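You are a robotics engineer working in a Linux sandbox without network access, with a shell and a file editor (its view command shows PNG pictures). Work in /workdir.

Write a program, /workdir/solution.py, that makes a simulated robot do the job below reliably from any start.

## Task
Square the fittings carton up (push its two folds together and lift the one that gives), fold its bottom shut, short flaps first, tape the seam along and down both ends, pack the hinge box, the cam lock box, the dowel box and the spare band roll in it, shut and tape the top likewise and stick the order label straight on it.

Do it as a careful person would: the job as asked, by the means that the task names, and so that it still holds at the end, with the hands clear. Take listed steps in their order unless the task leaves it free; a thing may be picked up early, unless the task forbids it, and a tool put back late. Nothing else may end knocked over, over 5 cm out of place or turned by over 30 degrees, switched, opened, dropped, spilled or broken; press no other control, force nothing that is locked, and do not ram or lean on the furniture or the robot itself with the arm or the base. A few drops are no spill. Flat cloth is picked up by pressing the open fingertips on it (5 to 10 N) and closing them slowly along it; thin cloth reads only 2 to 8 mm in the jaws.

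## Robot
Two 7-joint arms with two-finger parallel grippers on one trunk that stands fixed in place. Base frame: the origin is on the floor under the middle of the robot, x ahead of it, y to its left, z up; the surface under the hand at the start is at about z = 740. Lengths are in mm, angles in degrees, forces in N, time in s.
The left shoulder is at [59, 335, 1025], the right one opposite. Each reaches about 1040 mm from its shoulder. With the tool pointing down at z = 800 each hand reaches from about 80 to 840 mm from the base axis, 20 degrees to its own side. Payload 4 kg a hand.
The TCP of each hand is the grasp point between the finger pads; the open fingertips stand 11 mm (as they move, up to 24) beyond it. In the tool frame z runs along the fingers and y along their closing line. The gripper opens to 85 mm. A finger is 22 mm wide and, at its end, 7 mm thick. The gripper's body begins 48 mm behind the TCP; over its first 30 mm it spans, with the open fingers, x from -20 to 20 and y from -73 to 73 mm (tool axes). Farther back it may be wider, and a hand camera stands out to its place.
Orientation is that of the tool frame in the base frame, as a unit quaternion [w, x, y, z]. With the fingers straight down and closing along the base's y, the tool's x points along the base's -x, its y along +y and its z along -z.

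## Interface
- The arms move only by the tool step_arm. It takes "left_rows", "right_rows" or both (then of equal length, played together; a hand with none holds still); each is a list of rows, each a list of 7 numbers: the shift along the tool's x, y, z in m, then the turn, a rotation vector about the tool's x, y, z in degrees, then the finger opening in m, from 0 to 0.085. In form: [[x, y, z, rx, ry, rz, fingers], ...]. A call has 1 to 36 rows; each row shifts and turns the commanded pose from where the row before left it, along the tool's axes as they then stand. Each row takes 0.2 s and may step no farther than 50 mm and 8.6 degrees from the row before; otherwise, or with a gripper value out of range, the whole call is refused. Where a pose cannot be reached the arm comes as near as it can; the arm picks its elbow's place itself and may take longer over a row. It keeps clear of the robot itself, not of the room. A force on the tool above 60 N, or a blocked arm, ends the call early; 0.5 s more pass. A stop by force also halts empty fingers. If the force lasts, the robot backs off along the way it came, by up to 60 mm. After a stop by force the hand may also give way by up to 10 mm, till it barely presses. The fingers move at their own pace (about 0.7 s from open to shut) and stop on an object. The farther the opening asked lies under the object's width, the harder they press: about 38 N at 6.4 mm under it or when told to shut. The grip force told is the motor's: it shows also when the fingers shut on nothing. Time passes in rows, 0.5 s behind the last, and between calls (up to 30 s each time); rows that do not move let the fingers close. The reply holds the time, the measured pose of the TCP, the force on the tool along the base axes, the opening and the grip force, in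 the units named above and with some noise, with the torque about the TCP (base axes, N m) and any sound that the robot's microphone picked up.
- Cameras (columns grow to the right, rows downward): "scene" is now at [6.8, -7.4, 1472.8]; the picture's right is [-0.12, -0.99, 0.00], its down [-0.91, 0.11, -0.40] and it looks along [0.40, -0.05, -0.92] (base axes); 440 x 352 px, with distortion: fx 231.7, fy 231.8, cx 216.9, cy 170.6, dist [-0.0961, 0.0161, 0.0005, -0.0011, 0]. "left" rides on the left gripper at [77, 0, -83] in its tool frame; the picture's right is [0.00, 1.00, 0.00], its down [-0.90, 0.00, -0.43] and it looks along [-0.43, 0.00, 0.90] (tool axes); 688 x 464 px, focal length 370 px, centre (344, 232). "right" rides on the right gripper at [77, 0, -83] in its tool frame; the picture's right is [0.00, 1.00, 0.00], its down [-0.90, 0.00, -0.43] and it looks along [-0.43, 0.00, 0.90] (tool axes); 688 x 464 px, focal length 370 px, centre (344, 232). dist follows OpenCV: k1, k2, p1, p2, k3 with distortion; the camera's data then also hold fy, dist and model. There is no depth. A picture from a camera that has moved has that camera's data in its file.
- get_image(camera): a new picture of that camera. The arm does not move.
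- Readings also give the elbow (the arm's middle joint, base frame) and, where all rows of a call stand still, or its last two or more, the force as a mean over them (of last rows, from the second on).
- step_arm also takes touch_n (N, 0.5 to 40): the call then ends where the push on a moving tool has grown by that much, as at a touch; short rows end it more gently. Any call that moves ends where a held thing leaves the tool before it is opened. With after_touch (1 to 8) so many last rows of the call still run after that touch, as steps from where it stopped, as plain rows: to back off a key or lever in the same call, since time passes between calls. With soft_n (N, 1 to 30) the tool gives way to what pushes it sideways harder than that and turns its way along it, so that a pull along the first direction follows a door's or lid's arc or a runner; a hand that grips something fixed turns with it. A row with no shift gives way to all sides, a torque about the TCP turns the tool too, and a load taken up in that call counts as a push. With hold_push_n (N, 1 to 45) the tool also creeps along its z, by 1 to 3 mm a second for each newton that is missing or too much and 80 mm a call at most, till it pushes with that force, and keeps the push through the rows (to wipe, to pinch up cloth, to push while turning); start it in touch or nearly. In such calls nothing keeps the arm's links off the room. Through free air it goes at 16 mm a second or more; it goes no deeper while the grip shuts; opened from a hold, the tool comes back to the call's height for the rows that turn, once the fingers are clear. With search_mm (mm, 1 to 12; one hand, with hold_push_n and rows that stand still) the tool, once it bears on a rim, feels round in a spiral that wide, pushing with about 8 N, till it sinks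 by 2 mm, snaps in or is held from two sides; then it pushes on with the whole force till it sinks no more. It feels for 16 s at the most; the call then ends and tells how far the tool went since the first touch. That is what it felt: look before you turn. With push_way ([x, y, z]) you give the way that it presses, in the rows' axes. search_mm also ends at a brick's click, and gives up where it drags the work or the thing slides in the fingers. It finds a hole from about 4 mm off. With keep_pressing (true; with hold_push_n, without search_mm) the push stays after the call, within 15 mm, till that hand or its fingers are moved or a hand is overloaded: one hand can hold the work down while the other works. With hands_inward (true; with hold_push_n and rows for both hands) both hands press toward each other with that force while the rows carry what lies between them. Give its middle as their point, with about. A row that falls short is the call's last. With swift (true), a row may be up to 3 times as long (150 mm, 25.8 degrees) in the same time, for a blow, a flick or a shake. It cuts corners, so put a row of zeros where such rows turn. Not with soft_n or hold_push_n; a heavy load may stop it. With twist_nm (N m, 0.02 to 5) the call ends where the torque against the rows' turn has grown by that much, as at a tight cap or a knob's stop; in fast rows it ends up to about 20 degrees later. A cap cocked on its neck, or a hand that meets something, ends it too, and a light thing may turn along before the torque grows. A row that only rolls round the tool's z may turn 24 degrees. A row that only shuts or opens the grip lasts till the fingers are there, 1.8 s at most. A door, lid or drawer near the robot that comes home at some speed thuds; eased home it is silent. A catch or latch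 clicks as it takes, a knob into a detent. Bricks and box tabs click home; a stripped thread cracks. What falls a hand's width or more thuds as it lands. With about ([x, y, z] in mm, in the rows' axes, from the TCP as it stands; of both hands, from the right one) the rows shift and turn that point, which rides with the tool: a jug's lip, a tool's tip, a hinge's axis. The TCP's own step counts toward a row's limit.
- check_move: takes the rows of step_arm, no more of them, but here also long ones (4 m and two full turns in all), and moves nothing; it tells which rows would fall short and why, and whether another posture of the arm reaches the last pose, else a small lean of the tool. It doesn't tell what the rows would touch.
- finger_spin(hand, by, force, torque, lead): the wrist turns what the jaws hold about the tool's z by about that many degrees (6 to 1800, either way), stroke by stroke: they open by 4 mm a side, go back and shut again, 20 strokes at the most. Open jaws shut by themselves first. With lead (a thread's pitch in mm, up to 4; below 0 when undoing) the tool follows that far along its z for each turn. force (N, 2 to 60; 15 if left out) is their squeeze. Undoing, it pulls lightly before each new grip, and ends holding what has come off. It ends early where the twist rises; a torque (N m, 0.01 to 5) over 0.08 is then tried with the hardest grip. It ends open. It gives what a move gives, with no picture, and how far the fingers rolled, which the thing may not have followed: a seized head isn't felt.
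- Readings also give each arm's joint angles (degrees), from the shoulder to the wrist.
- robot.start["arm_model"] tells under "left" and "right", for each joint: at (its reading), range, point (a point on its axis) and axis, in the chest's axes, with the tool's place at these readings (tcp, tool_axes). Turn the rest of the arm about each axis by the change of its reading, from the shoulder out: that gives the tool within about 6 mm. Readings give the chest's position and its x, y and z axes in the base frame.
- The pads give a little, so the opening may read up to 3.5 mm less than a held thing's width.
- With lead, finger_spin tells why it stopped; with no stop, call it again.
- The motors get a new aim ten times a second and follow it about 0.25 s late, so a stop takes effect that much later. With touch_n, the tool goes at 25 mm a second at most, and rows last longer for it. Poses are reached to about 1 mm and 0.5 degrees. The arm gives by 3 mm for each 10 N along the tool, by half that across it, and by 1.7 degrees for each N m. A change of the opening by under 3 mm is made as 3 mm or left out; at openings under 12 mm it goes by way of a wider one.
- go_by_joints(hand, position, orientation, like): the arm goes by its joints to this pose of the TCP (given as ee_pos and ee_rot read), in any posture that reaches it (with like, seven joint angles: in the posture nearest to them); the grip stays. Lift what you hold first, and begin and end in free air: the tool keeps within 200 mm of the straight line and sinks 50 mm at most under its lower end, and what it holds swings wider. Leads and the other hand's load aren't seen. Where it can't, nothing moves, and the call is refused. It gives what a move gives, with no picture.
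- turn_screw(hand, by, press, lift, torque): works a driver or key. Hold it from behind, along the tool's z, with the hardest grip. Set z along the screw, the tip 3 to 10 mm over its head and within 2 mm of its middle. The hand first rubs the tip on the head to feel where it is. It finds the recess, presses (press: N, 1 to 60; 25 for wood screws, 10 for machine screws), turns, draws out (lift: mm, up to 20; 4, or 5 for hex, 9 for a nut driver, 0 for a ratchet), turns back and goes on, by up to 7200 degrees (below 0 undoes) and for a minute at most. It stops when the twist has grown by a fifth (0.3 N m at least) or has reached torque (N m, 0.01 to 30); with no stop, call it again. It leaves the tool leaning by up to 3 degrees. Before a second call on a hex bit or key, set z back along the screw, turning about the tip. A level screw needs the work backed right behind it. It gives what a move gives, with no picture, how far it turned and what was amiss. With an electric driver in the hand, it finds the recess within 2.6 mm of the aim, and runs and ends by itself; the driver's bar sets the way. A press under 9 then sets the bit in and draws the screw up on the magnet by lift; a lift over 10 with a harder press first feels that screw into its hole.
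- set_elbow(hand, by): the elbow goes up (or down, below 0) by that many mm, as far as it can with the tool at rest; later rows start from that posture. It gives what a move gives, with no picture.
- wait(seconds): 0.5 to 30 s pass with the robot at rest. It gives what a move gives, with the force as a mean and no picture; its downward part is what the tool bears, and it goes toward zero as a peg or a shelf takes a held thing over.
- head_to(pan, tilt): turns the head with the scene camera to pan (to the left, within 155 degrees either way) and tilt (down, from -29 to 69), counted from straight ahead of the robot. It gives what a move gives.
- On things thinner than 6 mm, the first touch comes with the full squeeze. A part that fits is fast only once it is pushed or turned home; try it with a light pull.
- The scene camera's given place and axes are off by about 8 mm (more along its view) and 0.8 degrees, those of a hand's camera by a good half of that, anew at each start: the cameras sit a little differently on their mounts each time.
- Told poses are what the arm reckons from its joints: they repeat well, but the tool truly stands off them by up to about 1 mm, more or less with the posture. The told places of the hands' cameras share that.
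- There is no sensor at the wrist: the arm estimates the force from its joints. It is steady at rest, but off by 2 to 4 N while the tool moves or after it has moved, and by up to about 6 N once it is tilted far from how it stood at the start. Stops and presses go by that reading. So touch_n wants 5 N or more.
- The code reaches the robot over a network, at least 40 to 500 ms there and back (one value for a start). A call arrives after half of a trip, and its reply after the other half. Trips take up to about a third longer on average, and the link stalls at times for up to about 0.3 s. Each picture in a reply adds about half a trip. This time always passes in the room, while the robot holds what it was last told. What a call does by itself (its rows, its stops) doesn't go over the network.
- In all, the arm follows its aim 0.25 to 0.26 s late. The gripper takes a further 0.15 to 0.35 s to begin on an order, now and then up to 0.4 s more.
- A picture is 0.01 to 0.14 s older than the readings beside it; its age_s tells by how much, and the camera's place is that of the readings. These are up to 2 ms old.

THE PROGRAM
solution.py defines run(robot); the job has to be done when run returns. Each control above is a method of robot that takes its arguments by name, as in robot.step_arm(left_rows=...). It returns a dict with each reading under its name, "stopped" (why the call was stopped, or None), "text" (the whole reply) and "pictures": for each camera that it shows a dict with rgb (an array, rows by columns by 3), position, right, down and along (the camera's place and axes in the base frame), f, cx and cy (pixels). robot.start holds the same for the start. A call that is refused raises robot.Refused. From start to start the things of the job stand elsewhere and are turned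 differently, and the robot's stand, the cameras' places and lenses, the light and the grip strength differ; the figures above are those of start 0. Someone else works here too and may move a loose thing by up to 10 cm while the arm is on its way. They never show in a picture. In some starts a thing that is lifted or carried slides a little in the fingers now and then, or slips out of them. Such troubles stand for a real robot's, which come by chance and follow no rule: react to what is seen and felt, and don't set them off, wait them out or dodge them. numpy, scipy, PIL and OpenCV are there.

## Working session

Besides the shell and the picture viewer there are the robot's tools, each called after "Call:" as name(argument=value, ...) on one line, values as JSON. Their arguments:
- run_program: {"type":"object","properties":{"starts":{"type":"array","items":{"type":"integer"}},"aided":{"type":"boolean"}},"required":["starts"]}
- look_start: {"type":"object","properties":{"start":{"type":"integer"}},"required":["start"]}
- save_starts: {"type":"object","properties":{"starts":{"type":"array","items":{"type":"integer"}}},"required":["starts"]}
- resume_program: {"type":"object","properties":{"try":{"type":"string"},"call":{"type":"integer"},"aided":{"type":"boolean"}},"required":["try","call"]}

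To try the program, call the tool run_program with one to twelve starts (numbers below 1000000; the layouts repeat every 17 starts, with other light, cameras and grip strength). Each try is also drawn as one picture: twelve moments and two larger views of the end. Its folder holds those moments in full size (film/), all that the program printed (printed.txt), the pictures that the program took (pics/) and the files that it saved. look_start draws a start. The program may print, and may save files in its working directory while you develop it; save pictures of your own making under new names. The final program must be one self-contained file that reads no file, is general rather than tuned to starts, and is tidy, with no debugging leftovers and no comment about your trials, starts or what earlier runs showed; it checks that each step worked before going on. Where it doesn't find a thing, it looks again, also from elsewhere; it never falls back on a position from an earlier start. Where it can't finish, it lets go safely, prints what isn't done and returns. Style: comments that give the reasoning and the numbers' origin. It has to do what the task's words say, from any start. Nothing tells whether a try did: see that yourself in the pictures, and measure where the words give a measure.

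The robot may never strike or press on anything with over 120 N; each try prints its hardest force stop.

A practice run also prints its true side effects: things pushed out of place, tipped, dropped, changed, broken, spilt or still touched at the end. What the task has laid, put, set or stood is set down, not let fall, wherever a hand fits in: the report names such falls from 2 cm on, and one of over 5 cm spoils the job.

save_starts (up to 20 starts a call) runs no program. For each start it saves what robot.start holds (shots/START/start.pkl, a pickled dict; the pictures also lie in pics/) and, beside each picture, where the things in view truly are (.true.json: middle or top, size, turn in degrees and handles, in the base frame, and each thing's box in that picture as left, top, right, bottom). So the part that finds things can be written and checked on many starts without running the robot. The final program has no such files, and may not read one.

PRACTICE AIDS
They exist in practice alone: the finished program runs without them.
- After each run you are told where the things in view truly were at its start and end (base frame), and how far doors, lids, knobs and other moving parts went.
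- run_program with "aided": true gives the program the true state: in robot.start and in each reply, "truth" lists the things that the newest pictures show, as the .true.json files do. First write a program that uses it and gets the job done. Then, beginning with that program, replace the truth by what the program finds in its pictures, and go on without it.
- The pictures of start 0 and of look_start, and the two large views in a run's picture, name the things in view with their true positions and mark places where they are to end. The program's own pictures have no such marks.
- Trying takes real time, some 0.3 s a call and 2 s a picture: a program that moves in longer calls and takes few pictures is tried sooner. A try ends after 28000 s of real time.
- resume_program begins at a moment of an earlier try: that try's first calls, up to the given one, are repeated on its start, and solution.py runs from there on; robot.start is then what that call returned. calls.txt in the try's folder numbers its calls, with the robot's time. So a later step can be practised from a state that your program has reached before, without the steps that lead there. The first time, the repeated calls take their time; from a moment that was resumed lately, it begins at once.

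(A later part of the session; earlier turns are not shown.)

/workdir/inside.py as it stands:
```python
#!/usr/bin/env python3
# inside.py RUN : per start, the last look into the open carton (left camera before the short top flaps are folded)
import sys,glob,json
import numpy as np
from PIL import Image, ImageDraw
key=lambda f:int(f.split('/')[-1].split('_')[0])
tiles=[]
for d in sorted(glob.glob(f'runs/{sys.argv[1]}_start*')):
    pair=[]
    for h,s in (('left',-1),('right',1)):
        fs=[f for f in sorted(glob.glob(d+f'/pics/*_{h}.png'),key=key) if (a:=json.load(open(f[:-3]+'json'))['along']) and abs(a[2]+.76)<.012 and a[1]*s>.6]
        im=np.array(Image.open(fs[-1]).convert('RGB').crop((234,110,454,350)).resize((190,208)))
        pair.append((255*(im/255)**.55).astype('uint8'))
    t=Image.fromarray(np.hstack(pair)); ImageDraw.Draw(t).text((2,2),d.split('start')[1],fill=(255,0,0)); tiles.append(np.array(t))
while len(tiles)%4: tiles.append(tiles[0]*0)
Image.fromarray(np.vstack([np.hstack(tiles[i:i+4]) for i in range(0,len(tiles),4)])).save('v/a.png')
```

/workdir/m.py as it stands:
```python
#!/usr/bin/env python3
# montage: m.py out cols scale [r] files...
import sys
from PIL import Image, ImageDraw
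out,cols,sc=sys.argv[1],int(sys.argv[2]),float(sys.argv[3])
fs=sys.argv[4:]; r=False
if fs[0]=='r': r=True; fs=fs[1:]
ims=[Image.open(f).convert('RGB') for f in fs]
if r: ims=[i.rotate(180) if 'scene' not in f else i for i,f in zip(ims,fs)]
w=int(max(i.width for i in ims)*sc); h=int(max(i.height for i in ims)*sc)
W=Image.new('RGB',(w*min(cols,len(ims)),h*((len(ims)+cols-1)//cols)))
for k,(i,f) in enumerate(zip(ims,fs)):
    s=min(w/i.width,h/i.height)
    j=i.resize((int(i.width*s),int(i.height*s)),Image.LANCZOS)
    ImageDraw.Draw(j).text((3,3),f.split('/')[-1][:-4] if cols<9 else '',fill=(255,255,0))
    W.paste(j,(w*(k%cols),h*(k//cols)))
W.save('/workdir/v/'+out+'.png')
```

Call:
run_program(starts=[240,241,242,243,244,245,246,247,248,249])

```text
start 240: the program ran to its end; ended at 1324 s after 566 calls; force stops 0; side effects: none; picture: runs/070_start240/film.png
truly, at the start (base frame, mm): fittings carton middle [661.0, 174.0, 742.0], turned -95.0 degrees; hinge box middle [649.0, 375.0, 757.0], turned -96.0 degrees; fittings carton inside top [619.0, 178.0, 818.0], turned -95.0 degrees; cam lock box middle [792.0, 459.0, 755.0], turned 112.0 degrees; dowel box middle [611.0, 512.0, 756.0], turned -57.0 degrees; spare band roll middle [550.0, 367.0, 751.0], turned 25.0 degrees; order label middle [583.0, -328.0, 815.0], turned -91.0 degrees; fittings carton back bottom flap middle [563.0, 32.0, 751.0], turned to 0.0 degrees (shut 90.0, open 0.0); fittings carton back wall middle [649.0, 25.0, 751.0], turned to 178.0 degrees (shut 90.0, open 0.0); fittings carton left bottom flap middle [582.0, 216.0, 748.0], turned to 0.0 degrees (shut 90.0, open 0.0); fittings carton front bottom flap middle [575.0, 181.0, 742.0], turned to 0.0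 degrees (shut 90.0, open 0.0); fittings carton left wall middle [664.0, 209.0, 748.0], turned to 2.0 degrees (shut 90.0, open 0.0); red tape gun middle [650.0, -158.0, 769.0], turned -7.0 degrees
truly, at the end (base frame, mm): fittings carton middle [634.0, 232.0, 790.0], turned -14.0 degrees; order label middle [627.0, 199.0, 840.0], turned -105.0 degrees; fittings carton left top flap middle [543.0, 175.0, 834.0], turned to 90.0 degrees (shut 90.0, open 0.0); order label dispenser middle [634.0, -329.0, 777.0], turned -91.0 degrees; fittings carton front top flap middle [624.0, 195.0, 838.0], turned to 90.3 degrees (shut 90.0, open 0.0); fittings carton left wall middle [506.0, 185.0, 790.0], turned to 90.3 degrees (shut 90.0, open 0.0); fittings carton back top flap middle [604.0, 120.0, 838.0], turned to 90.2 degrees (shut 90.0, open 0.0); red tape gun middle [654.0, -201.0, 769.0], turned -21.0 degrees; fittings carton back wall middle [595.0, 83.0, 790.0], turned to 89.7 degrees (shut 90.0, open 0.0)
truly, parts that move: fittings carton back bottom flap turns from 90 (shut) to 0 (open) degrees: 0 at the start, 0 to 90.3 on the way, 90 at the end; fittings carton back wall turns from 90 (shut) to 0 (open) degrees: 178 at the start, 45 to 178 on the way, 89.7 at the end; fittings carton left bottom flap turns from 90 (shut) to 0 (open) degrees: 0 at the start, 0 to 135.2 on the way, 89.7 at the end; fittings carton front bottom flap turns from 90 (shut) to 0 (open) degrees: 0 at the start, 0 to 90.6 on the way, 90 at the end; fittings carton left wall turns from 90 (shut) to 0 (open) degrees: 2 at the start, 2 to 135 on the way, 90.3 at the end; fittings carton left top flap turns from 90 (shut) to 0 (open) degrees: 0 at the start, 0 to 128.1 on the way, 90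 at the end; fittings carton back top flap turns from 90 (shut) to 0 (open) degrees: 0 at the start, -0.3 to 90.7 on the way, 90.2 at the end; fittings carton front top flap turns from 90 (shut) to 0 (open) degrees: 0 at the start, -1 to 90.3 on the way, 90.3 at the end
Trying to square the carton up: the carton has not risen.
The carton is packed, taped and labelled.

start 241: the program ran to its end; ended at 1360 s after 549 calls; force stops 0; side effects: none; picture: runs/070_start241/film.png
truly, at the start (base frame, mm): fittings carton middle [543.0, 95.0, 742.0], turned -115.0 degrees; hinge box middle [621.0, 279.0, 757.0], turned -155.0 degrees; fittings carton inside top [505.0, 112.0, 818.0], turned -115.0 degrees; cam lock box middle [577.0, 385.0, 755.0], turned 93.0 degrees; dowel box middle [428.0, 321.0, 756.0], turned -18.0 degrees; spare band roll middle [471.0, 446.0, 751.0], turned -24.0 degrees; order label middle [439.0, -446.0, 815.0], turned -92.0 degrees; fittings carton back bottom flap middle [402.0, -6.0, 751.0], turned to 0.0 degrees (shut 90.0, open 0.0); fittings carton back wall middle [480.0, -42.0, 751.0], turned to 178.0 degrees (shut 90.0, open 0.0); fittings carton back top flap middle [559.0, -78.0, 751.0], turned to 0.0 degrees (shut 90.0, open 0.0); fittings carton front bottom flap middle [464.0, 131.0, 742.0], turned to 0.0 degrees (shut 90.0, open 0.0); fittings carton left bottom flap middle [483.0, 161.0, 748.0], turned to 0.0 degrees (shut 90.0, open 0.0); fittings carton left wall middle [557.0, 127.0, 748.0], turned to 2.0 degrees (shut 90.0, open 0.0); fittings carton front top flap middle [621.0, 59.0, 742.0], turned to 0.0 degrees (shut 90.0, open 0.0); red tape gun middle [568.0, -270.0, 769.0], turned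 15.0 degrees; fittings carton left top flap middle [632.0, 92.0, 748.0], turned to 0.0 degrees (shut 90.0, open 0.0)
truly, at the end (base frame, mm): fittings carton middle [550.0, 233.0, 790.0], turned -15.0 degrees; order label middle [544.0, 201.0, 840.0], turned -106.0 degrees; fittings carton front top flap middle [541.0, 196.0, 838.0], turned to 90.3 degrees (shut 90.0, open 0.0); fittings carton left top flap middle [459.0, 178.0, 834.0], turned to 90.0 degrees (shut 90.0, open 0.0); order label dispenser middle [489.0, -448.0, 777.0], turned -92.0 degrees; fittings carton back top flap middle [521.0, 122.0, 838.0], turned to 90.2 degrees (shut 90.0, open 0.0); fittings carton left wall middle [422.0, 188.0, 790.0], turned to 90.0 degrees (shut 90.0, open 0.0); red tape gun middle [571.0, -267.0, 769.0], turned 14.0 degrees; fittings carton back wall middle [511.0, 85.0, 790.0], turned to 90.0 degrees (shut 90.0, open 0.0)
truly, parts that move: fittings carton back bottom flap turns from 90 (shut) to 0 (open) degrees: 0 at the start, 0 to 90.3 on the way, 90 at the end; fittings carton back wall turns from 90 (shut) to 0 (open) degrees: 178 at the start, 45 to 178 on the way, 90 at the end; fittings carton back top flap turns from 90 (shut) to 0 (open) degrees: 0 at the start, -0.9 to 90.6 on the way, 90.2 at the end; fittings carton front bottom flap turns from 90 (shut) to 0 (open) degrees: 0 at the start, 0 to 90.6 on the way, 90 at the end; fittings carton left bottom flap turns from 90 (shut) to 0 (open) degrees: 0 at the start, 0 to 125.1 on the way, 89.7 at the end; fittings carton left wall turns from 90 (shut) to 0 (open) degrees: 2 at the start, 2 to 135 on the way, 90 at the end; fittings carton front top flap turns from 90 (shut) to 0 (open) degrees: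 0 at the start, -1.1 to 90.3 on the way, 90.3 at the end; fittings carton left top flap turns from 90 (shut) to 0 (open) degrees: 0 at the start, 0 to 126.2 on the way, 90 at the end
The carton is packed, taped and labelled.

start 242: the program ran to its end; ended at 1286 s after 492 calls; force stops 0; side effects: none; picture: runs/070_start242/film.png
truly, at the start (base frame, mm): fittings carton middle [629.0, 211.0, 742.0], turned -83.0 degrees; hinge box middle [844.0, 366.0, 757.0], turned -37.0 degrees; fittings carton inside top [587.0, 206.0, 818.0], turned -83.0 degrees; cam lock box middle [747.0, 531.0, 755.0], turned 127.0 degrees; dowel box middle [624.0, 387.0, 756.0], turned -2.0 degrees; spare band roll middle [651.0, 558.0, 751.0], turned 14.0 degrees; order label middle [643.0, -290.0, 815.0], turned -121.0 degrees; fittings carton back bottom flap middle [561.0, 52.0, 751.0], turned to 0.0 degrees (shut 90.0, open 0.0); fittings carton right bottom flap middle [569.0, 18.0, 744.0], turned to -0.0 degrees (shut 90.0, open 0.0); fittings carton front bottom flap middle [544.0, 201.0, 742.0], turned to 0.0 degrees (shut 90.0, open 0.0); fittings carton back wall middle [647.0, 62.0, 751.0], turned to 178.0 degrees (shut 90.0, open 0.0); fittings carton left bottom flap middle [543.0, 236.0, 748.0], turned to 0.0 degrees (shut 90.0, open 0.0); fittings carton left wall middle [625.0, 246.0, 748.0], turned to 2.0 degrees (shut 90.0, open 0.0); fittings carton back top flap middle [733.0, 72.0, 751.0], turned to 0.0 degrees (shut 90.0, open 0.0); red tape gun middle [711.0, -133.0, 769.0], turned -5.0 degrees
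truly, at the end (base frame, mm): fittings carton middle [650.0, 213.0, 790.0], turned -15.0 degrees; order label middle [643.0, 176.0, 840.0], turned -104.0 degrees; fittings carton left top flap middle [560.0, 158.0, 834.0], turned to 90.0 degrees (shut 90.0, open 0.0); order label dispenser middle [686.0, -316.0, 777.0], turned -121.0 degrees; fittings carton front top flap middle [641.0, 176.0, 838.0], turned to 90.3 degrees (shut 90.0, open 0.0); fittings carton left wall middle [523.0, 167.0, 790.0], turned to 89.8 degrees (shut 90.0, open 0.0); fittings carton back top flap middle [621.0, 101.0, 838.0], turned to 90.2 degrees (shut 90.0, open 0.0); red tape gun middle [711.0, -133.0, 769.0], turned -4.0 degrees
truly, parts that move: fittings carton back bottom flap turns from 90 (shut) to 0 (open) degrees: 0 at the start, 0 to 90.3 on the way, 90 at the end; fittings carton right bottom flap turns from 90 (shut) to 0 (open) degrees: -0 at the start, -0 to 130.4 on the way, 89.7 at the end; fittings carton front bottom flap turns from 90 (shut) to 0 (open) degrees: 0 at the start, 0 to 90.5 on the way, 90 at the end; fittings carton back wall turns from 90 (shut) to 0 (open) degrees: 178 at the start, 45 to 178 on the way, 90.2 at the end; fittings carton left bottom flap turns from 90 (shut) to 0 (open) degrees: 0 at the start, 0 to 122.1 on the way, 89.7 at the end; fittings carton left wall turns from 90 (shut) to 0 (open) degrees: 2 at the start, 2 to 135 on the way, 89.8 at the end; fittings carton back top flap turns from 90 (shut) to 0 (open) degrees: 0 at the start, -0.5 to 90.6 on the way, 90.2 at the end; fittings carton left top flap turns from 90 (shut) to 0 (open) degrees: 0 at the start, 0 to 125.8 on the way, 90 at the end
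The carton is packed, taped and labelled.

start 243: the program ran to its end; ended at 1230 s after 515 calls; force stops 0; side effects: none; picture: runs/070_start243/film.png
truly, at the start (base frame, mm): fittings carton middle [515.0, 65.0, 742.0], turned -90.0 degrees; hinge box middle [670.0, 341.0, 757.0], turned -20.0 degrees; fittings carton inside top [473.0, 65.0, 818.0], turned -90.0 degrees; cam lock box middle [541.0, 293.0, 755.0], turned 177.0 degrees; dowel box middle [457.0, 289.0, 756.0], turned 104.0 degrees; spare band roll middle [473.0, 387.0, 751.0], turned -56.0 degrees; order label middle [552.0, -450.0, 815.0], turned -90.0 degrees; fittings carton back bottom flap middle [429.0, -85.0, 751.0], turned to 0.0 degrees (shut 90.0, open 0.0); fittings carton back wall middle [515.0, -85.0, 751.0], turned to 178.0 degrees (shut 90.0, open 0.0); fittings carton back top flap middle [601.0, -85.0, 751.0], turned to 0.0 degrees (shut 90.0, open 0.0); fittings carton left bottom flap middle [433.0, 100.0, 748.0], turned to 0.0 degrees (shut 90.0, open 0.0); fittings carton left wall middle [515.0, 100.0, 748.0], turned to 2.0 degrees (shut 90.0, open 0.0); fittings carton front bottom flap middle [429.0, 65.0, 742.0], turned to 0.0 degrees (shut 90.0, open 0.0); red tape gun middle [538.0, -295.0, 769.0], turned 0.0 degrees; fittings carton left top flap middle [597.0, 100.0, 748.0], turned to 0.0 degrees (shut 90.0, open 0.0); fittings carton front top flap middle [601.0, 65.0, 742.0], turned to 0.0 degrees (shut 90.0, open 0.0)
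truly, at the end (base frame, mm): fittings carton middle [544.0, 255.0, 790.0], turned -10.0 degrees; order label middle [540.0, 223.0, 840.0], turned -102.0 degrees; fittings carton front top flap middle [537.0, 218.0, 838.0], turned to 90.3 degrees (shut 90.0, open 0.0); fittings carton left top flap middle [458.0, 193.0, 834.0], turned to 90.0 degrees (shut 90.0, open 0.0); fittings carton back top flap middle [525.0, 142.0, 838.0], turned to 90.2 degrees (shut 90.0, open 0.0); order label dispenser middle [602.0, -450.0, 777.0], turned -90.0 degrees; fittings carton left wall middle [421.0, 199.0, 790.0], turned to 89.6 degrees (shut 90.0, open 0.0); red tape gun middle [540.0, -294.0, 769.0], turned 0.0 degrees; fittings carton back wall middle [518.0, 104.0, 790.0], turned to 90.4 degrees (shut 90.0, open 0.0)
truly, parts that move: fittings carton back bottom flap turns from 90 (shut) to 0 (open) degrees: 0 at the start, 0 to 90.3 on the way, 90 at the end; fittings carton back wall turns from 90 (shut) to 0 (open) degrees: 178 at the start, 45 to 178 on the way, 90.4 at the end; fittings carton back top flap turns from 90 (shut) to 0 (open) degrees: 0 at the start, -0.6 to 90.6 on the way, 90.2 at the end; fittings carton left bottom flap turns from 90 (shut) to 0 (open) degrees: 0 at the start, 0 to 127.6 on the way, 89.7 at the end; fittings carton left wall turns from 90 (shut) to 0 (open) degrees: 2 at the start, 2 to 135 on the way, 89.6 at the end; fittings carton front bottom flap turns from 90 (shut) to 0 (open) degrees: 0 at the start, 0 to 90.6 on the way, 90 at the end; fittings carton left top flap turns from 90 (shut) to 0 (open) degrees: 0 at the start, 0 to 126 on the way, 90 at the end; fittings carton front top flap turns from 90 (shut) to 0 (open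) degrees: 0 at the start, -1.2 to 90.3 on the way, 90.3 at the end
The carton is packed, taped and labelled.

start 244: the program ran to its end; ended at 1311 s after 516 calls; force stops 0; side effects: none; picture: runs/070_start244/film.png
truly, at the start (base frame, mm): fittings carton middle [622.0, 161.0, 742.0], turned -85.0 degrees; hinge box middle [733.0, 573.0, 757.0], turned -28.0 degrees; fittings carton inside top [581.0, 158.0, 818.0], turned -85.0 degrees; cam lock box middle [801.0, 186.0, 755.0], turned 51.0 degrees; dowel box middle [619.0, 356.0, 756.0], turned -68.0 degrees; spare band roll middle [515.0, 408.0, 751.0], turned 169.0 degrees; order label middle [542.0, -347.0, 815.0], turned -100.0 degrees; fittings carton back bottom flap middle [549.0, 5.0, 751.0], turned to 0.0 degrees (shut 90.0, open 0.0); fittings carton left bottom flap middle [537.0, 189.0, 748.0], turned to 0.0 degrees (shut 90.0, open 0.0); fittings carton left wall middle [620.0, 196.0, 748.0], turned to 2.0 degrees (shut 90.0, open 0.0); fittings carton front bottom flap middle [536.0, 154.0, 742.0], turned to 0.0 degrees (shut 90.0, open 0.0); fittings carton back wall middle [635.0, 12.0, 751.0], turned to 178.0 degrees (shut 90.0, open 0.0); fittings carton left top flap middle [702.0, 203.0, 748.0], turned to 0.0 degrees (shut 90.0, open 0.0); red tape gun middle [610.0, -174.0, 769.0], turned 5.0 degrees; fittings carton front top flap middle [709.0, 168.0, 742.0], turned to 0.0 degrees (shut 90.0, open 0.0)
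truly, at the end (base frame, mm): fittings carton middle [614.0, 254.0, 790.0], turned -15.0 degrees; order label middle [607.0, 222.0, 840.0], turned -106.0 degrees; fittings carton left top flap middle [523.0, 199.0, 834.0], turned to 90.0 degrees (shut 90.0, open 0.0); fittings carton front top flap middle [604.0, 217.0, 838.0], turned to 90.3 degrees (shut 90.0, open 0.0); order label dispenser middle [591.0, -356.0, 777.0], turned -100.0 degrees; fittings carton left wall middle [486.0, 208.0, 790.0], turned to 89.9 degrees (shut 90.0, open 0.0); fittings carton back top flap middle [584.0, 142.0, 838.0], turned to 90.2 degrees (shut 90.0, open 0.0); red tape gun middle [611.0, -173.0, 769.0], turned 5.0 degrees; fittings carton back wall middle [574.0, 105.0, 790.0], turned to 90.1 degrees (shut 90.0, open 0.0)
truly, parts that move: fittings carton back bottom flap turns from 90 (shut) to 0 (open) degrees: 0 at the start, 0 to 90.3 on the way, 90 at the end; fittings carton left bottom flap turns from 90 (shut) to 0 (open) degrees: 0 at the start, 0 to 124.6 on the way, 89.7 at the end; fittings carton left wall turns from 90 (shut) to 0 (open) degrees: 2 at the start, 2 to 135 on the way, 89.9 at the end; fittings carton front bottom flap turns from 90 (shut) to 0 (open) degrees: 0 at the start, 0 to 90.6 on the way, 90 at the end; fittings carton back wall turns from 90 (shut) to 0 (open) degrees: 178 at the start, 45 to 178 on the way, 90.1 at the end; fittings carton left top flap turns from 90 (shut) to 0 (open) degrees: 0 at the start, 0 to 124.9 on the way, 90 at the end; fittings carton front top flap turns from 90 (shut) to 0 (open) degrees: 0 at the start, -0.8 to 90.3 on the way, 90.3 at the end; fittings carton back top flap turns from 90 (shut) to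 0 (open) degrees: 0 at the start, -0.7 to 90.6 on the way, 90.2 at the end
The carton is packed, taped and labelled.

start 245: the program ran to its end; ended at 1217 s after 492 calls; force stops 0; side effects: none; picture: runs/070_start245/film.png
truly, at the start (base frame, mm): fittings carton middle [572.0, 152.0, 742.0], turned -93.0 degrees; hinge box middle [675.0, 403.0, 757.0], turned -143.0 degrees; fittings carton inside top [530.0, 154.0, 818.0], turned -93.0 degrees; cam lock box middle [534.0, 429.0, 755.0], turned 67.0 degrees; dowel box middle [538.0, 318.0, 756.0], turned 161.0 degrees; spare band roll middle [861.0, 281.0, 751.0], turned 56.0 degrees; order label middle [546.0, -393.0, 815.0], turned -82.0 degrees; fittings carton back bottom flap middle [478.0, 7.0, 751.0], turned to 0.0 degrees (shut 90.0, open 0.0); fittings carton back wall middle [564.0, 2.0, 751.0], turned to 178.0 degrees (shut 90.0, open 0.0); fittings carton front bottom flap middle [486.0, 157.0, 742.0], turned to 0.0 degrees (shut 90.0, open 0.0); fittings carton left bottom flap middle [492.0, 192.0, 748.0], turned to 0.0 degrees (shut 90.0, open 0.0); fittings carton back top flap middle [650.0, -2.0, 751.0], turned to 0.0 degrees (shut 90.0, open 0.0); fittings carton left wall middle [574.0, 187.0, 748.0], turned to 2.0 degrees (shut 90.0, open 0.0); fittings carton left top flap middle [656.0, 183.0, 748.0], turned to 0.0 degrees (shut 90.0, open 0.0); fittings carton front top flap middle [658.0, 147.0, 742.0], turned to 0.0 degrees (shut 90.0, open 0.0); red tape gun middle [618.0, -245.0, 769.0], turned 0.0 degrees
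truly, at the end (base frame, mm): fittings carton middle [636.0, 234.0, 790.0], turned -15.0 degrees; order label middle [629.0, 202.0, 840.0], turned -104.0 degrees; fittings carton left top flap middle [545.0, 180.0, 834.0], turned to 90.0 degrees (shut 90.0, open 0.0); fittings carton front top flap middle [626.0, 198.0, 838.0], turned to 90.3 degrees (shut 90.0, open 0.0); order label dispenser middle [596.0, -386.0, 777.0], turned -82.0 degrees; fittings carton left wall middle [508.0, 189.0, 790.0], turned to 89.2 degrees (shut 90.0, open 0.0); fittings carton back top flap middle [607.0, 122.0, 838.0], turned to 90.2 degrees (shut 90.0, open 0.0); red tape gun middle [621.0, -245.0, 769.0], turned 0.0 degrees; fittings carton back wall middle [597.0, 85.0, 790.0], turned to 90.8 degrees (shut 90.0, open 0.0)
truly, parts that move: fittings carton back bottom flap turns from 90 (shut) to 0 (open) degrees: 0 at the start, 0 to 90.3 on the way, 90 at the end; fittings carton back wall turns from 90 (shut) to 0 (open) degrees: 178 at the start, 45 to 178 on the way, 90.8 at the end; fittings carton front bottom flap turns from 90 (shut) to 0 (open) degrees: 0 at the start, 0 to 90.5 on the way, 90 at the end; fittings carton left bottom flap turns from 90 (shut) to 0 (open) degrees: 0 at the start, 0 to 125.5 on the way, 89.7 at the end; fittings carton back top flap turns from 90 (shut) to 0 (open) degrees: 0 at the start, -0.7 to 90.5 on the way, 90.2 at the end; fittings carton left wall turns from 90 (shut) to 0 (open) degrees: 2 at the start, 2 to 135 on the way, 89.2 at the end; fittings carton left top flap turns from 90 (shut) to 0 (open) degrees: 0 at the start, 0 to 126.5 on the way, 90 at the end; fittings carton front top flap turns from 90 (shut) to 0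 (open) degrees: 0 at the start, -0.7 to 90.3 on the way, 90.3 at the end
The carton is packed, taped and labelled.

start 246: the program ran to its end; ended at 1304 s after 550 calls; force stops 0; side effects: none; picture: runs/070_start246/film.png
truly, at the start (base frame, mm): fittings carton middle [502.0, 29.0, 742.0], turned -82.0 degrees; hinge box middle [740.0, 222.0, 757.0], turned 64.0 degrees; fittings carton inside top [460.0, 23.0, 818.0], turned -82.0 degrees; cam lock box middle [708.0, 51.0, 755.0], turned 13.0 degrees; dowel box middle [589.0, 316.0, 756.0], turned -89.0 degrees; spare band roll middle [452.0, 199.0, 751.0], turned 42.0 degrees; order label middle [568.0, -467.0, 815.0], turned -111.0 degrees; fittings carton back wall middle [523.0, -120.0, 751.0], turned to 178.0 degrees (shut 90.0, open 0.0); fittings carton back bottom flap middle [437.0, -131.0, 751.0], turned to 0.0 degrees (shut 90.0, open 0.0); red tape gun middle [590.0, -279.0, 769.0], turned 2.0 degrees; fittings carton back top flap middle [608.0, -108.0, 751.0], turned to 0.0 degrees (shut 90.0, open 0.0); fittings carton front bottom flap middle [417.0, 17.0, 742.0], turned to 0.0 degrees (shut 90.0, open 0.0); fittings carton left wall middle [497.0, 64.0, 748.0], turned to 2.0 degrees (shut 90.0, open 0.0); fittings carton left top flap middle [579.0, 75.0, 748.0], turned to 0.0 degrees (shut 90.0, open 0.0); fittings carton front top flap middle [588.0, 40.0, 742.0], turned to 0.0 degrees (shut 90.0, open 0.0); fittings carton left bottom flap middle [416.0, 52.0, 748.0], turned to 0.0 degrees (shut 90.0, open 0.0)
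truly, at the end (base frame, mm): fittings carton middle [628.0, 188.0, 790.0], turned -25.0 degrees; order label middle [614.0, 159.0, 840.0], turned -115.0 degrees; fittings carton left top flap middle [528.0, 150.0, 834.0], turned to 90.0 degrees (shut 90.0, open 0.0); fittings carton front top flap middle [611.0, 154.0, 838.0], turned to 90.3 degrees (shut 90.0, open 0.0); fittings carton left wall middle [493.0, 166.0, 790.0], turned to 90.2 degrees (shut 90.0, open 0.0); order label dispenser middle [615.0, -485.0, 777.0], turned -111.0 degrees; red tape gun middle [594.0, -281.0, 769.0], turned 2.0 degrees; fittings carton back top flap middle [578.0, 84.0, 838.0], turned to 90.2 degrees (shut 90.0, open 0.0); fittings carton back wall middle [562.0, 49.0, 790.0], turned to 89.8 degrees (shut 90.0, open 0.0); fittings carton right wall middle [696.0, 72.0, 790.0], turned to 90.2 degrees (shut 90.0, open 0.0)
truly, parts that move: fittings carton back wall turns from 90 (shut) to 0 (open) degrees: 178 at the start, 45 to 178 on the way, 89.8 at the end; fittings carton back bottom flap turns from 90 (shut) to 0 (open) degrees: 0 at the start, 0 to 90.3 on the way, 90 at the end; fittings carton back top flap turns from 90 (shut) to 0 (open) degrees: 0 at the start, -0.5 to 90.7 on the way, 90.2 at the end; fittings carton front bottom flap turns from 90 (shut) to 0 (open) degrees: 0 at the start, 0 to 90.6 on the way, 90 at the end; fittings carton left wall turns from 90 (shut) to 0 (open) degrees: 2 at the start, 2 to 135 on the way, 90.2 at the end; fittings carton left top flap turns from 90 (shut) to 0 (open) degrees: 0 at the start, 0 to 125.9 on the way, 90 at the end; fittings carton front top flap turns from 90 (shut) to 0 (open) degrees: 0 at the start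, -1 to 90.3 on the way, 90.3 at the end; fittings carton left bottom flap turns from 90 (shut) to 0 (open) degrees: 0 at the start, 0 to 128 on the way, 89.7 at the end
The carton is packed, taped and labelled.

start 247: the program ran to its end; ended at 1267 s after 487 calls; force stops 0; side effects: none; picture: runs/070_start247/film.png
truly, at the start (base frame, mm): fittings carton middle [685.0, 230.0, 742.0], turned -94.0 degrees; hinge box middle [732.0, 509.0, 757.0], turned 8.0 degrees; fittings carton inside top [643.0, 233.0, 818.0], turned -94.0 degrees; cam lock box middle [624.0, 459.0, 755.0], turned -88.0 degrees; dowel box middle [540.0, 439.0, 756.0], turned -41.0 degrees; spare band roll middle [541.0, 608.0, 751.0], turned -155.0 degrees; order label middle [733.0, -338.0, 815.0], turned -76.0 degrees; fittings carton back bottom flap middle [589.0, 86.0, 751.0], turned to 0.0 degrees (shut 90.0, open 0.0); fittings carton right bottom flap middle [591.0, 51.0, 744.0], turned to -0.0 degrees (shut 90.0, open 0.0); fittings carton back wall middle [675.0, 81.0, 751.0], turned to 178.0 degrees (shut 90.0, open 0.0); fittings carton front bottom flap middle [599.0, 236.0, 742.0], turned to 0.0 degrees (shut 90.0, open 0.0); fittings carton left bottom flap middle [605.0, 271.0, 748.0], turned to 0.0 degrees (shut 90.0, open 0.0); red tape gun middle [663.0, -151.0, 769.0], turned -9.0 degrees; fittings carton left wall middle [687.0, 265.0, 748.0], turned to 2.0 degrees (shut 90.0, open 0.0)
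truly, at the end (base frame, mm): fittings carton middle [638.0, 233.0, 790.0], turned -15.0 degrees; order label middle [631.0, 201.0, 840.0], turned -105.0 degrees; fittings carton left top flap middle [547.0, 178.0, 834.0], turned to 90.0 degrees (shut 90.0, open 0.0); fittings carton front top flap middle [628.0, 196.0, 838.0], turned to 90.3 degrees (shut 90.0, open 0.0); fittings carton left wall middle [510.0, 188.0, 790.0], turned to 89.8 degrees (shut 90.0, open 0.0); fittings carton back top flap middle [609.0, 122.0, 838.0], turned to 90.2 degrees (shut 90.0, open 0.0); red tape gun middle [664.0, -151.0, 769.0], turned -8.0 degrees; order label dispenser middle [782.0, -326.0, 777.0], turned -76.0 degrees; fittings carton back wall middle [599.0, 85.0, 790.0], turned to 90.2 degrees (shut 90.0, open 0.0)
truly, parts that move: fittings carton back bottom flap turns from 90 (shut) to 0 (open) degrees: 0 at the start, 0 to 90.3 on the way, 90 at the end; fittings carton right bottom flap turns from 90 (shut) to 0 (open) degrees: -0 at the start, -0 to 128.1 on the way, 89.7 at the end; fittings carton back wall turns from 90 (shut) to 0 (open) degrees: 178 at the start, 45 to 178 on the way, 90.2 at the end; fittings carton front bottom flap turns from 90 (shut) to 0 (open) degrees: 0 at the start, 0 to 90.6 on the way, 90 at the end; fittings carton left bottom flap turns from 90 (shut) to 0 (open) degrees: 0 at the start, 0 to 126.2 on the way, 89.7 at the end; fittings carton left wall turns from 90 (shut) to 0 (open) degrees: 2 at the start, 2 to 135 on the way, 89.8 at the end; fittings carton left top flap turns from 90 (shut) to 0 (open) degrees: 0 at the start, 0 to 126.8 on the way, 90 at the end; fittings carton back top flap turns from 90 (shut) to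 0 (open) degrees: 0 at the start, -0.9 to 90.6 on the way, 90.2 at the end
The carton is packed, taped and labelled.

start 248: the program ran to its end; ended at 1240 s after 509 calls; force stops 0; side effects: none; picture: runs/070_start248/film.png
truly, at the start (base frame, mm): fittings carton middle [565.0, 115.0, 742.0], turned -90.0 degrees; hinge box middle [520.0, 476.0, 757.0], turned -166.0 degrees; fittings carton inside top [523.0, 115.0, 818.0], turned -90.0 degrees; cam lock box middle [757.0, 216.0, 755.0], turned 80.0 degrees; dowel box middle [703.0, 437.0, 756.0], turned 179.0 degrees; spare band roll middle [425.0, 279.0, 751.0], turned -145.0 degrees; order label middle [602.0, -400.0, 815.0], turned -90.0 degrees; fittings carton back wall middle [565.0, -35.0, 751.0], turned to 178.0 degrees (shut 90.0, open 0.0); fittings carton back bottom flap middle [479.0, -35.0, 751.0], turned to 0.0 degrees (shut 90.0, open 0.0); fittings carton back top flap middle [651.0, -35.0, 751.0], turned to 0.0 degrees (shut 90.0, open 0.0); red tape gun middle [588.0, -245.0, 769.0], turned 0.0 degrees; fittings carton front bottom flap middle [479.0, 115.0, 742.0], turned to 0.0 degrees (shut 90.0, open 0.0); fittings carton left wall middle [565.0, 150.0, 748.0], turned to 2.0 degrees (shut 90.0, open 0.0); fittings carton left bottom flap middle [483.0, 150.0, 748.0], turned to 0.0 degrees (shut 90.0, open 0.0); fittings carton front top flap middle [651.0, 115.0, 742.0], turned to 0.0 degrees (shut 90.0, open 0.0); fittings carton left top flap middle [647.0, 150.0, 748.0], turned to 0.0 degrees (shut 90.0, open 0.0)
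truly, at the end (base frame, mm): fittings carton middle [608.0, 231.0, 790.0], turned -20.0 degrees; order label middle [597.0, 197.0, 840.0], turned -109.0 degrees; fittings carton left top flap middle [513.0, 183.0, 834.0], turned to 90.0 degrees (shut 90.0, open 0.0); fittings carton front top flap middle [595.0, 195.0, 838.0], turned to 90.3 degrees (shut 90.0, open 0.0); fittings carton left wall middle [477.0, 196.0, 790.0], turned to 90.0 degrees (shut 90.0, open 0.0); order label dispenser middle [652.0, -400.0, 777.0], turned -90.0 degrees; fittings carton back top flap middle [569.0, 122.0, 838.0], turned to 90.2 degrees (shut 90.0, open 0.0); red tape gun middle [590.0, -245.0, 769.0], turned 0.0 degrees; fittings carton back wall middle [556.0, 86.0, 790.0], turned to 90.0 degrees (shut 90.0, open 0.0)
truly, parts that move: fittings carton back wall turns from 90 (shut) to 0 (open) degrees: 178 at the start, 45 to 178 on the way, 90 at the end; fittings carton back bottom flap turns from 90 (shut) to 0 (open) degrees: 0 at the start, 0 to 90.3 on the way, 90 at the end; fittings carton back top flap turns from 90 (shut) to 0 (open) degrees: 0 at the start, -0.7 to 90.6 on the way, 90.2 at the end; fittings carton front bottom flap turns from 90 (shut) to 0 (open) degrees: 0 at the start, 0 to 90.5 on the way, 90 at the end; fittings carton left wall turns from 90 (shut) to 0 (open) degrees: 2 at the start, 2 to 135 on the way, 90 at the end; fittings carton left bottom flap turns from 90 (shut) to 0 (open) degrees: 0 at the start, 0 to 125 on the way, 89.7 at the end; fittings carton front top flap turns from 90 (shut) to 0 (open) degrees: 0 at the start, -0.6 to 90.3 on the way, 90.3 at the end; fittings carton left top flap turns from 90 (shut) to 0 (open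) degrees: 0 at the start, 0 to 126.9 on the way, 90 at the end
The carton is packed, taped and labelled.

start 249: the program ran to its end; ended at 1212 s after 477 calls; force stops 0; side effects: none; picture: runs/070_start249/film.png
truly, at the start (base frame, mm): fittings carton middle [631.0, 148.0, 742.0], turned -89.0 degrees; hinge box middle [779.0, 408.0, 757.0], turned 142.0 degrees; fittings carton inside top [589.0, 148.0, 818.0], turned -89.0 degrees; cam lock box middle [645.0, 463.0, 755.0], turned -108.0 degrees; dowel box middle [577.0, 328.0, 756.0], turned 143.0 degrees; spare band roll middle [497.0, 513.0, 751.0], turned 25.0 degrees; order label middle [698.0, -332.0, 815.0], turned -94.0 degrees; fittings carton back bottom flap middle [547.0, -3.0, 751.0], turned to 0.0 degrees (shut 90.0, open 0.0); fittings carton front bottom flap middle [544.0, 147.0, 742.0], turned to 0.0 degrees (shut 90.0, open 0.0); fittings carton back wall middle [633.0, -2.0, 751.0], turned to 178.0 degrees (shut 90.0, open 0.0); fittings carton left bottom flap middle [548.0, 182.0, 748.0], turned to 0.0 degrees (shut 90.0, open 0.0); fittings carton left wall middle [630.0, 183.0, 748.0], turned to 2.0 degrees (shut 90.0, open 0.0); red tape gun middle [647.0, -178.0, 769.0], turned -4.0 degrees; fittings carton back top flap middle [720.0, 0.0, 751.0], turned to 0.0 degrees (shut 90.0, open 0.0)
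truly, at the end (base frame, mm): fittings carton middle [644.0, 212.0, 790.0], turned -20.0 degrees; order label middle [635.0, 180.0, 840.0], turned -111.0 degrees; fittings carton left top flap middle [549.0, 165.0, 834.0], turned to 90.0 degrees (shut 90.0, open 0.0); fittings carton front top flap middle [631.0, 176.0, 838.0], turned to 90.3 degrees (shut 90.0, open 0.0); fittings carton left wall middle [513.0, 177.0, 790.0], turned to 89.8 degrees (shut 90.0, open 0.0); fittings carton back top flap middle [605.0, 103.0, 838.0], turned to 90.2 degrees (shut 90.0, open 0.0); red tape gun middle [647.0, -179.0, 769.0], turned -4.0 degrees; order label dispenser middle [748.0, -335.0, 777.0], turned -94.0 degrees; fittings carton back wall middle [592.0, 67.0, 790.0], turned to 90.2 degrees (shut 90.0, open 0.0)
truly, parts that move: fittings carton back bottom flap turns from 90 (shut) to 0 (open) degrees: 0 at the start, 0 to 90.3 on the way, 90 at the end; fittings carton front bottom flap turns from 90 (shut) to 0 (open) degrees: 0 at the start, 0 to 90.6 on the way, 90 at the end; fittings carton back wall turns from 90 (shut) to 0 (open) degrees: 178 at the start, 45 to 178 on the way, 90.2 at the end; fittings carton left bottom flap turns from 90 (shut) to 0 (open) degrees: 0 at the start, 0 to 127.4 on the way, 89.7 at the end; fittings carton left wall turns from 90 (shut) to 0 (open) degrees: 2 at the start, 2 to 135 on the way, 89.8 at the end; fittings carton back top flap turns from 90 (shut) to 0 (open) degrees: 0 at the start, -0.6 to 90.6 on the way, 90.2 at the end; fittings carton left top flap turns from 90 (shut) to 0 (open) degrees: 0 at the start, 0 to 126.9 on the way, 90 at the end; fittings carton front top flap turns from 90 (shut) to 0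 (open) degrees: 0 at the start, -1.6 to 90.3 on the way, 90.3 at the end
The carton is packed, taped and labelled.
```

```bash
cd /workdir && ./ends.py 070 && cp v/a.png v/c.png && ./inside.py 070 && cp v/a.png v/b.png && ls runs/070_start240/pics | grep png | sort -n | head -48 | tr '\n' ' '; ls runs/070_start240/film | head -4 | tr '\n' ' '; sed -n 86,158p src/skills.py
```

```text
000_left.png 000_right.png 000_scene.png 008_scene.png 010_left.png 011_right.png 014_left.png 015_right.png 018_left.png 019_right.png 020_scene.png 023_left.png 024_right.png 025_scene.png 027_right.png 031_left.png 034_left.png 051_left.png 054_left.png 070_left.png 071_right.png 072_scene.png 074_left.png 075_right.png 076_scene.png 097_left.png 098_right.png 099_scene.png 102_left.png 103_right.png 104_scene.png 106_left.png 107_right.png 108_scene.png 110_left.png 111_right.png 112_scene.png 114_left.png 115_right.png 116_scene.png 118_left.png 119_right.png 120_scene.png 128_left.png 129_right.png 130_scene.png 132_left.png 133_right.png 00_0s.png 01_83s.png 02_188s.png 03_284s.png def drag_poses(flat, gap):
    """Shut fingertips on top of the flat carton; its left side lies a little lower."""
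    return {h: by_tip(flat.at(-115 * s, ALONG + 10, gap + 11 - 1.5 * s), frame(leaning(flat.w, 15), flat.w))
            for h, s in SIDE.items()}


def drag(body, eyes, goal):
    """Shifts the flat carton, and turns it once it is clear of its neighbours."""
    def hover(flat):
        return {h: [body.arm[h].within_reach(drag_poses(flat, 200)[h]), drag_poses(flat, 0)[h]] for h in HANDS}

    flat = approach(body, eyes, CARTON, hover, *HANDS, SCENE, close=lambda flat: drag_poses(flat, 55))
    body.feel(**drag_poses(flat, 12))
    body.move(mm=5, rest=2, **drag_poses(flat, -7))
    way = [drag_poses(goal.but(yaw=yaw), -7) for yaw in np.linspace(flat.yaw, goal.yaw, 5)]
    body.move(mm=10, deg=4, **{h: [poses[h] for poses in way] for h in HANDS})
    body.move(mm=20, **drag_poses(goal, 40))
    body.shift(left=100 * Z, right=100 * Z)
    eyes.note(CARTON, goal)


def fold_poses(flat):
    """Shut fingertips at the two folds. Flat finger faces would lock both layers in dead centre,
    so they lean, and a corner meets the lower layer on the left and the upper one on the right."""
    return (by_tip(flat.at(-203, ALONG, 2), frame(leaning(flat.u, 10), flat.w)),
            by_tip(flat.at(202, ALONG, 8), frame(leaning(-flat.u, 10), flat.w)))


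def squared(flat):
    """Where the carton lies once it is square: its lower wall has not moved but for the slide."""
    return Place(*flat.at(SLIDE - 76)[:2], ON_SIDE, flat.yaw)


def square_up(body, eyes):
    """Squeezes the folds and lifts the right one on its arc."""
    def hover(flat):
        left, right = fold_poses(flat)
        return {LEFT: [body.arm[LEFT].within_reach(shifted(left, 200 * Z)), left],
                RIGHT: [body.arm[RIGHT].within_reach(shifted(right, 200 * Z)), right, shifted(right, 140 * Z - 150 * flat.u)]}

    def close(flat):
        expect(min(hand_gap(pose, eyes.others(CARTON)) for pose in fold_poses(flat)) > -2, 'there is no room at the folds')
        return {h: shifted(pose, 65 * Z) for h, pose in zip(HANDS, fold_poses(flat))}

    flat = approach(body, eyes, CARTON, hover, *HANDS, SCENE, close=close)
    u, (left, right) = flat.u, fold_poses(flat)
    body.feel(left=shifted(left, 4 * Z), right=shifted(right, 4 * Z))
    body.move(left=left, right=right)
    body.shift(left=28 * u, right=-28 * u, mm=3, rest=2)
    tips = {h: body.pose(h)[0] + body.aim[h][1][:, 2] * tip_length(0) for h in HANDS}
    expect(abs((tips[RIGHT] - tips[LEFT]) @ u - 381) < 9, 'the fingers did not meet the folds')
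    hub = tips[RIGHT] - 150 * (cos(2) * u + sin(2) * Z)

    def poses(angle):
        press = np.interp(angle, [10, 30, 50, 80], [16, 4, 2, 1])       # the squeeze fades as the fold gives
        short = np.interp(angle, [45, 80], [0, 5])                      # the finger rolls onto the corner
        lean = np.interp(angle, [20, 85], [10, 33])                     # clear of the rising left wall
        slide = np.interp(angle, [30, 85], [0, SLIDE]) * u
        roll = 7 * ((cos(10) - cos(lean)) * u + (sin(lean) - sin(10)) * Z)
        diagonal = unit((220 + 150 * cos(angle)) * u + 150 * sin(angle) * Z)
        arc = (150 - short) * (cos(angle) * u + sin(angle) * Z)
        tip = hub + slide + arc - press * diagonal
        tilt = next((t for t in range(0, 31) if body.arm[RIGHT].room(by_tip(tip, turned(u, t) @ right[1])) > 25), 30)
        return (by_tip(tips[LEFT] + slide + press * u + roll, frame(leaning(u, lean), flat.w)),
                by_tip(tip + 10 * sin(tilt) * Z, turned(u, tilt) @ right[1]))

    way = [poses(a) for a in (10, 20, 30, 45, 60, 75, 85)]
    body.move(left=[p[0] for p in way], right=[p[1] for p in way], mm=8)
    body.shift(left=-25 * u + 30 * Z)
    body.shift(left=-50 * u + 170 * Z)
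    crease_corners(body, squared(flat))
```

View /workdir/v/c.png

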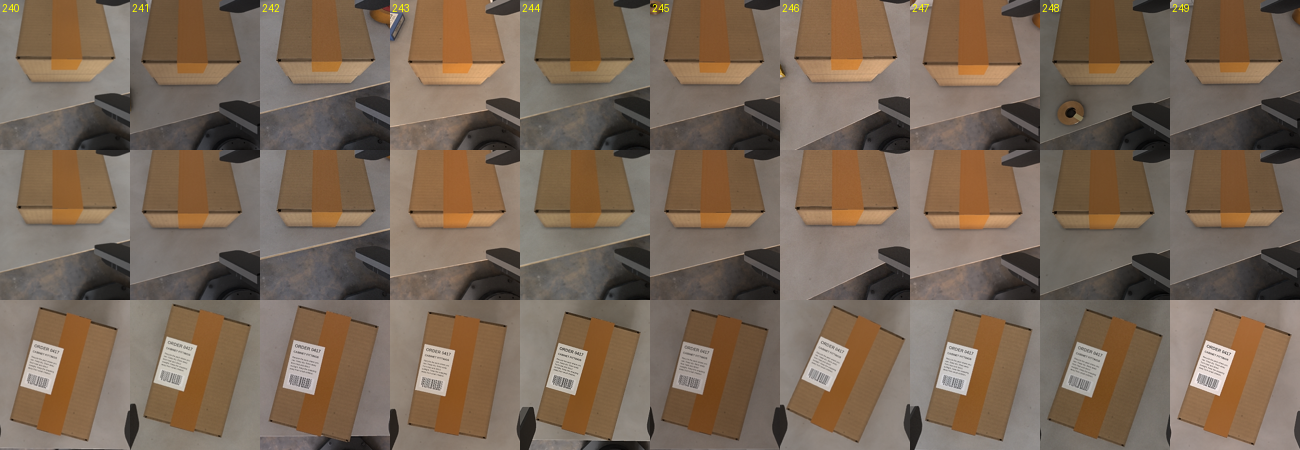

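View /workdir/v/b.png

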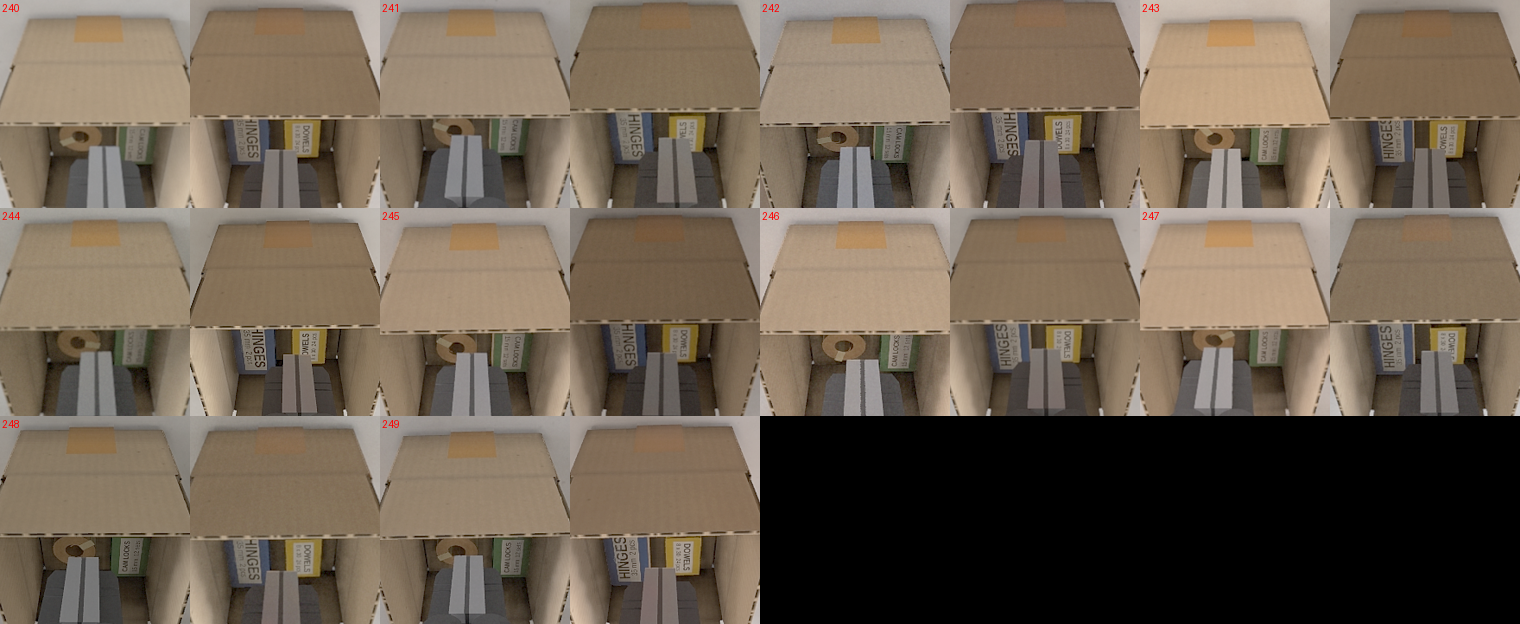

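```bash
cd /workdir && P=runs/070_start240 && ./m.py a 3 1 $P/pics/076_scene.png $P/pics/099_scene.png $P/pics/120_scene.png
```

```text
(no output)
```

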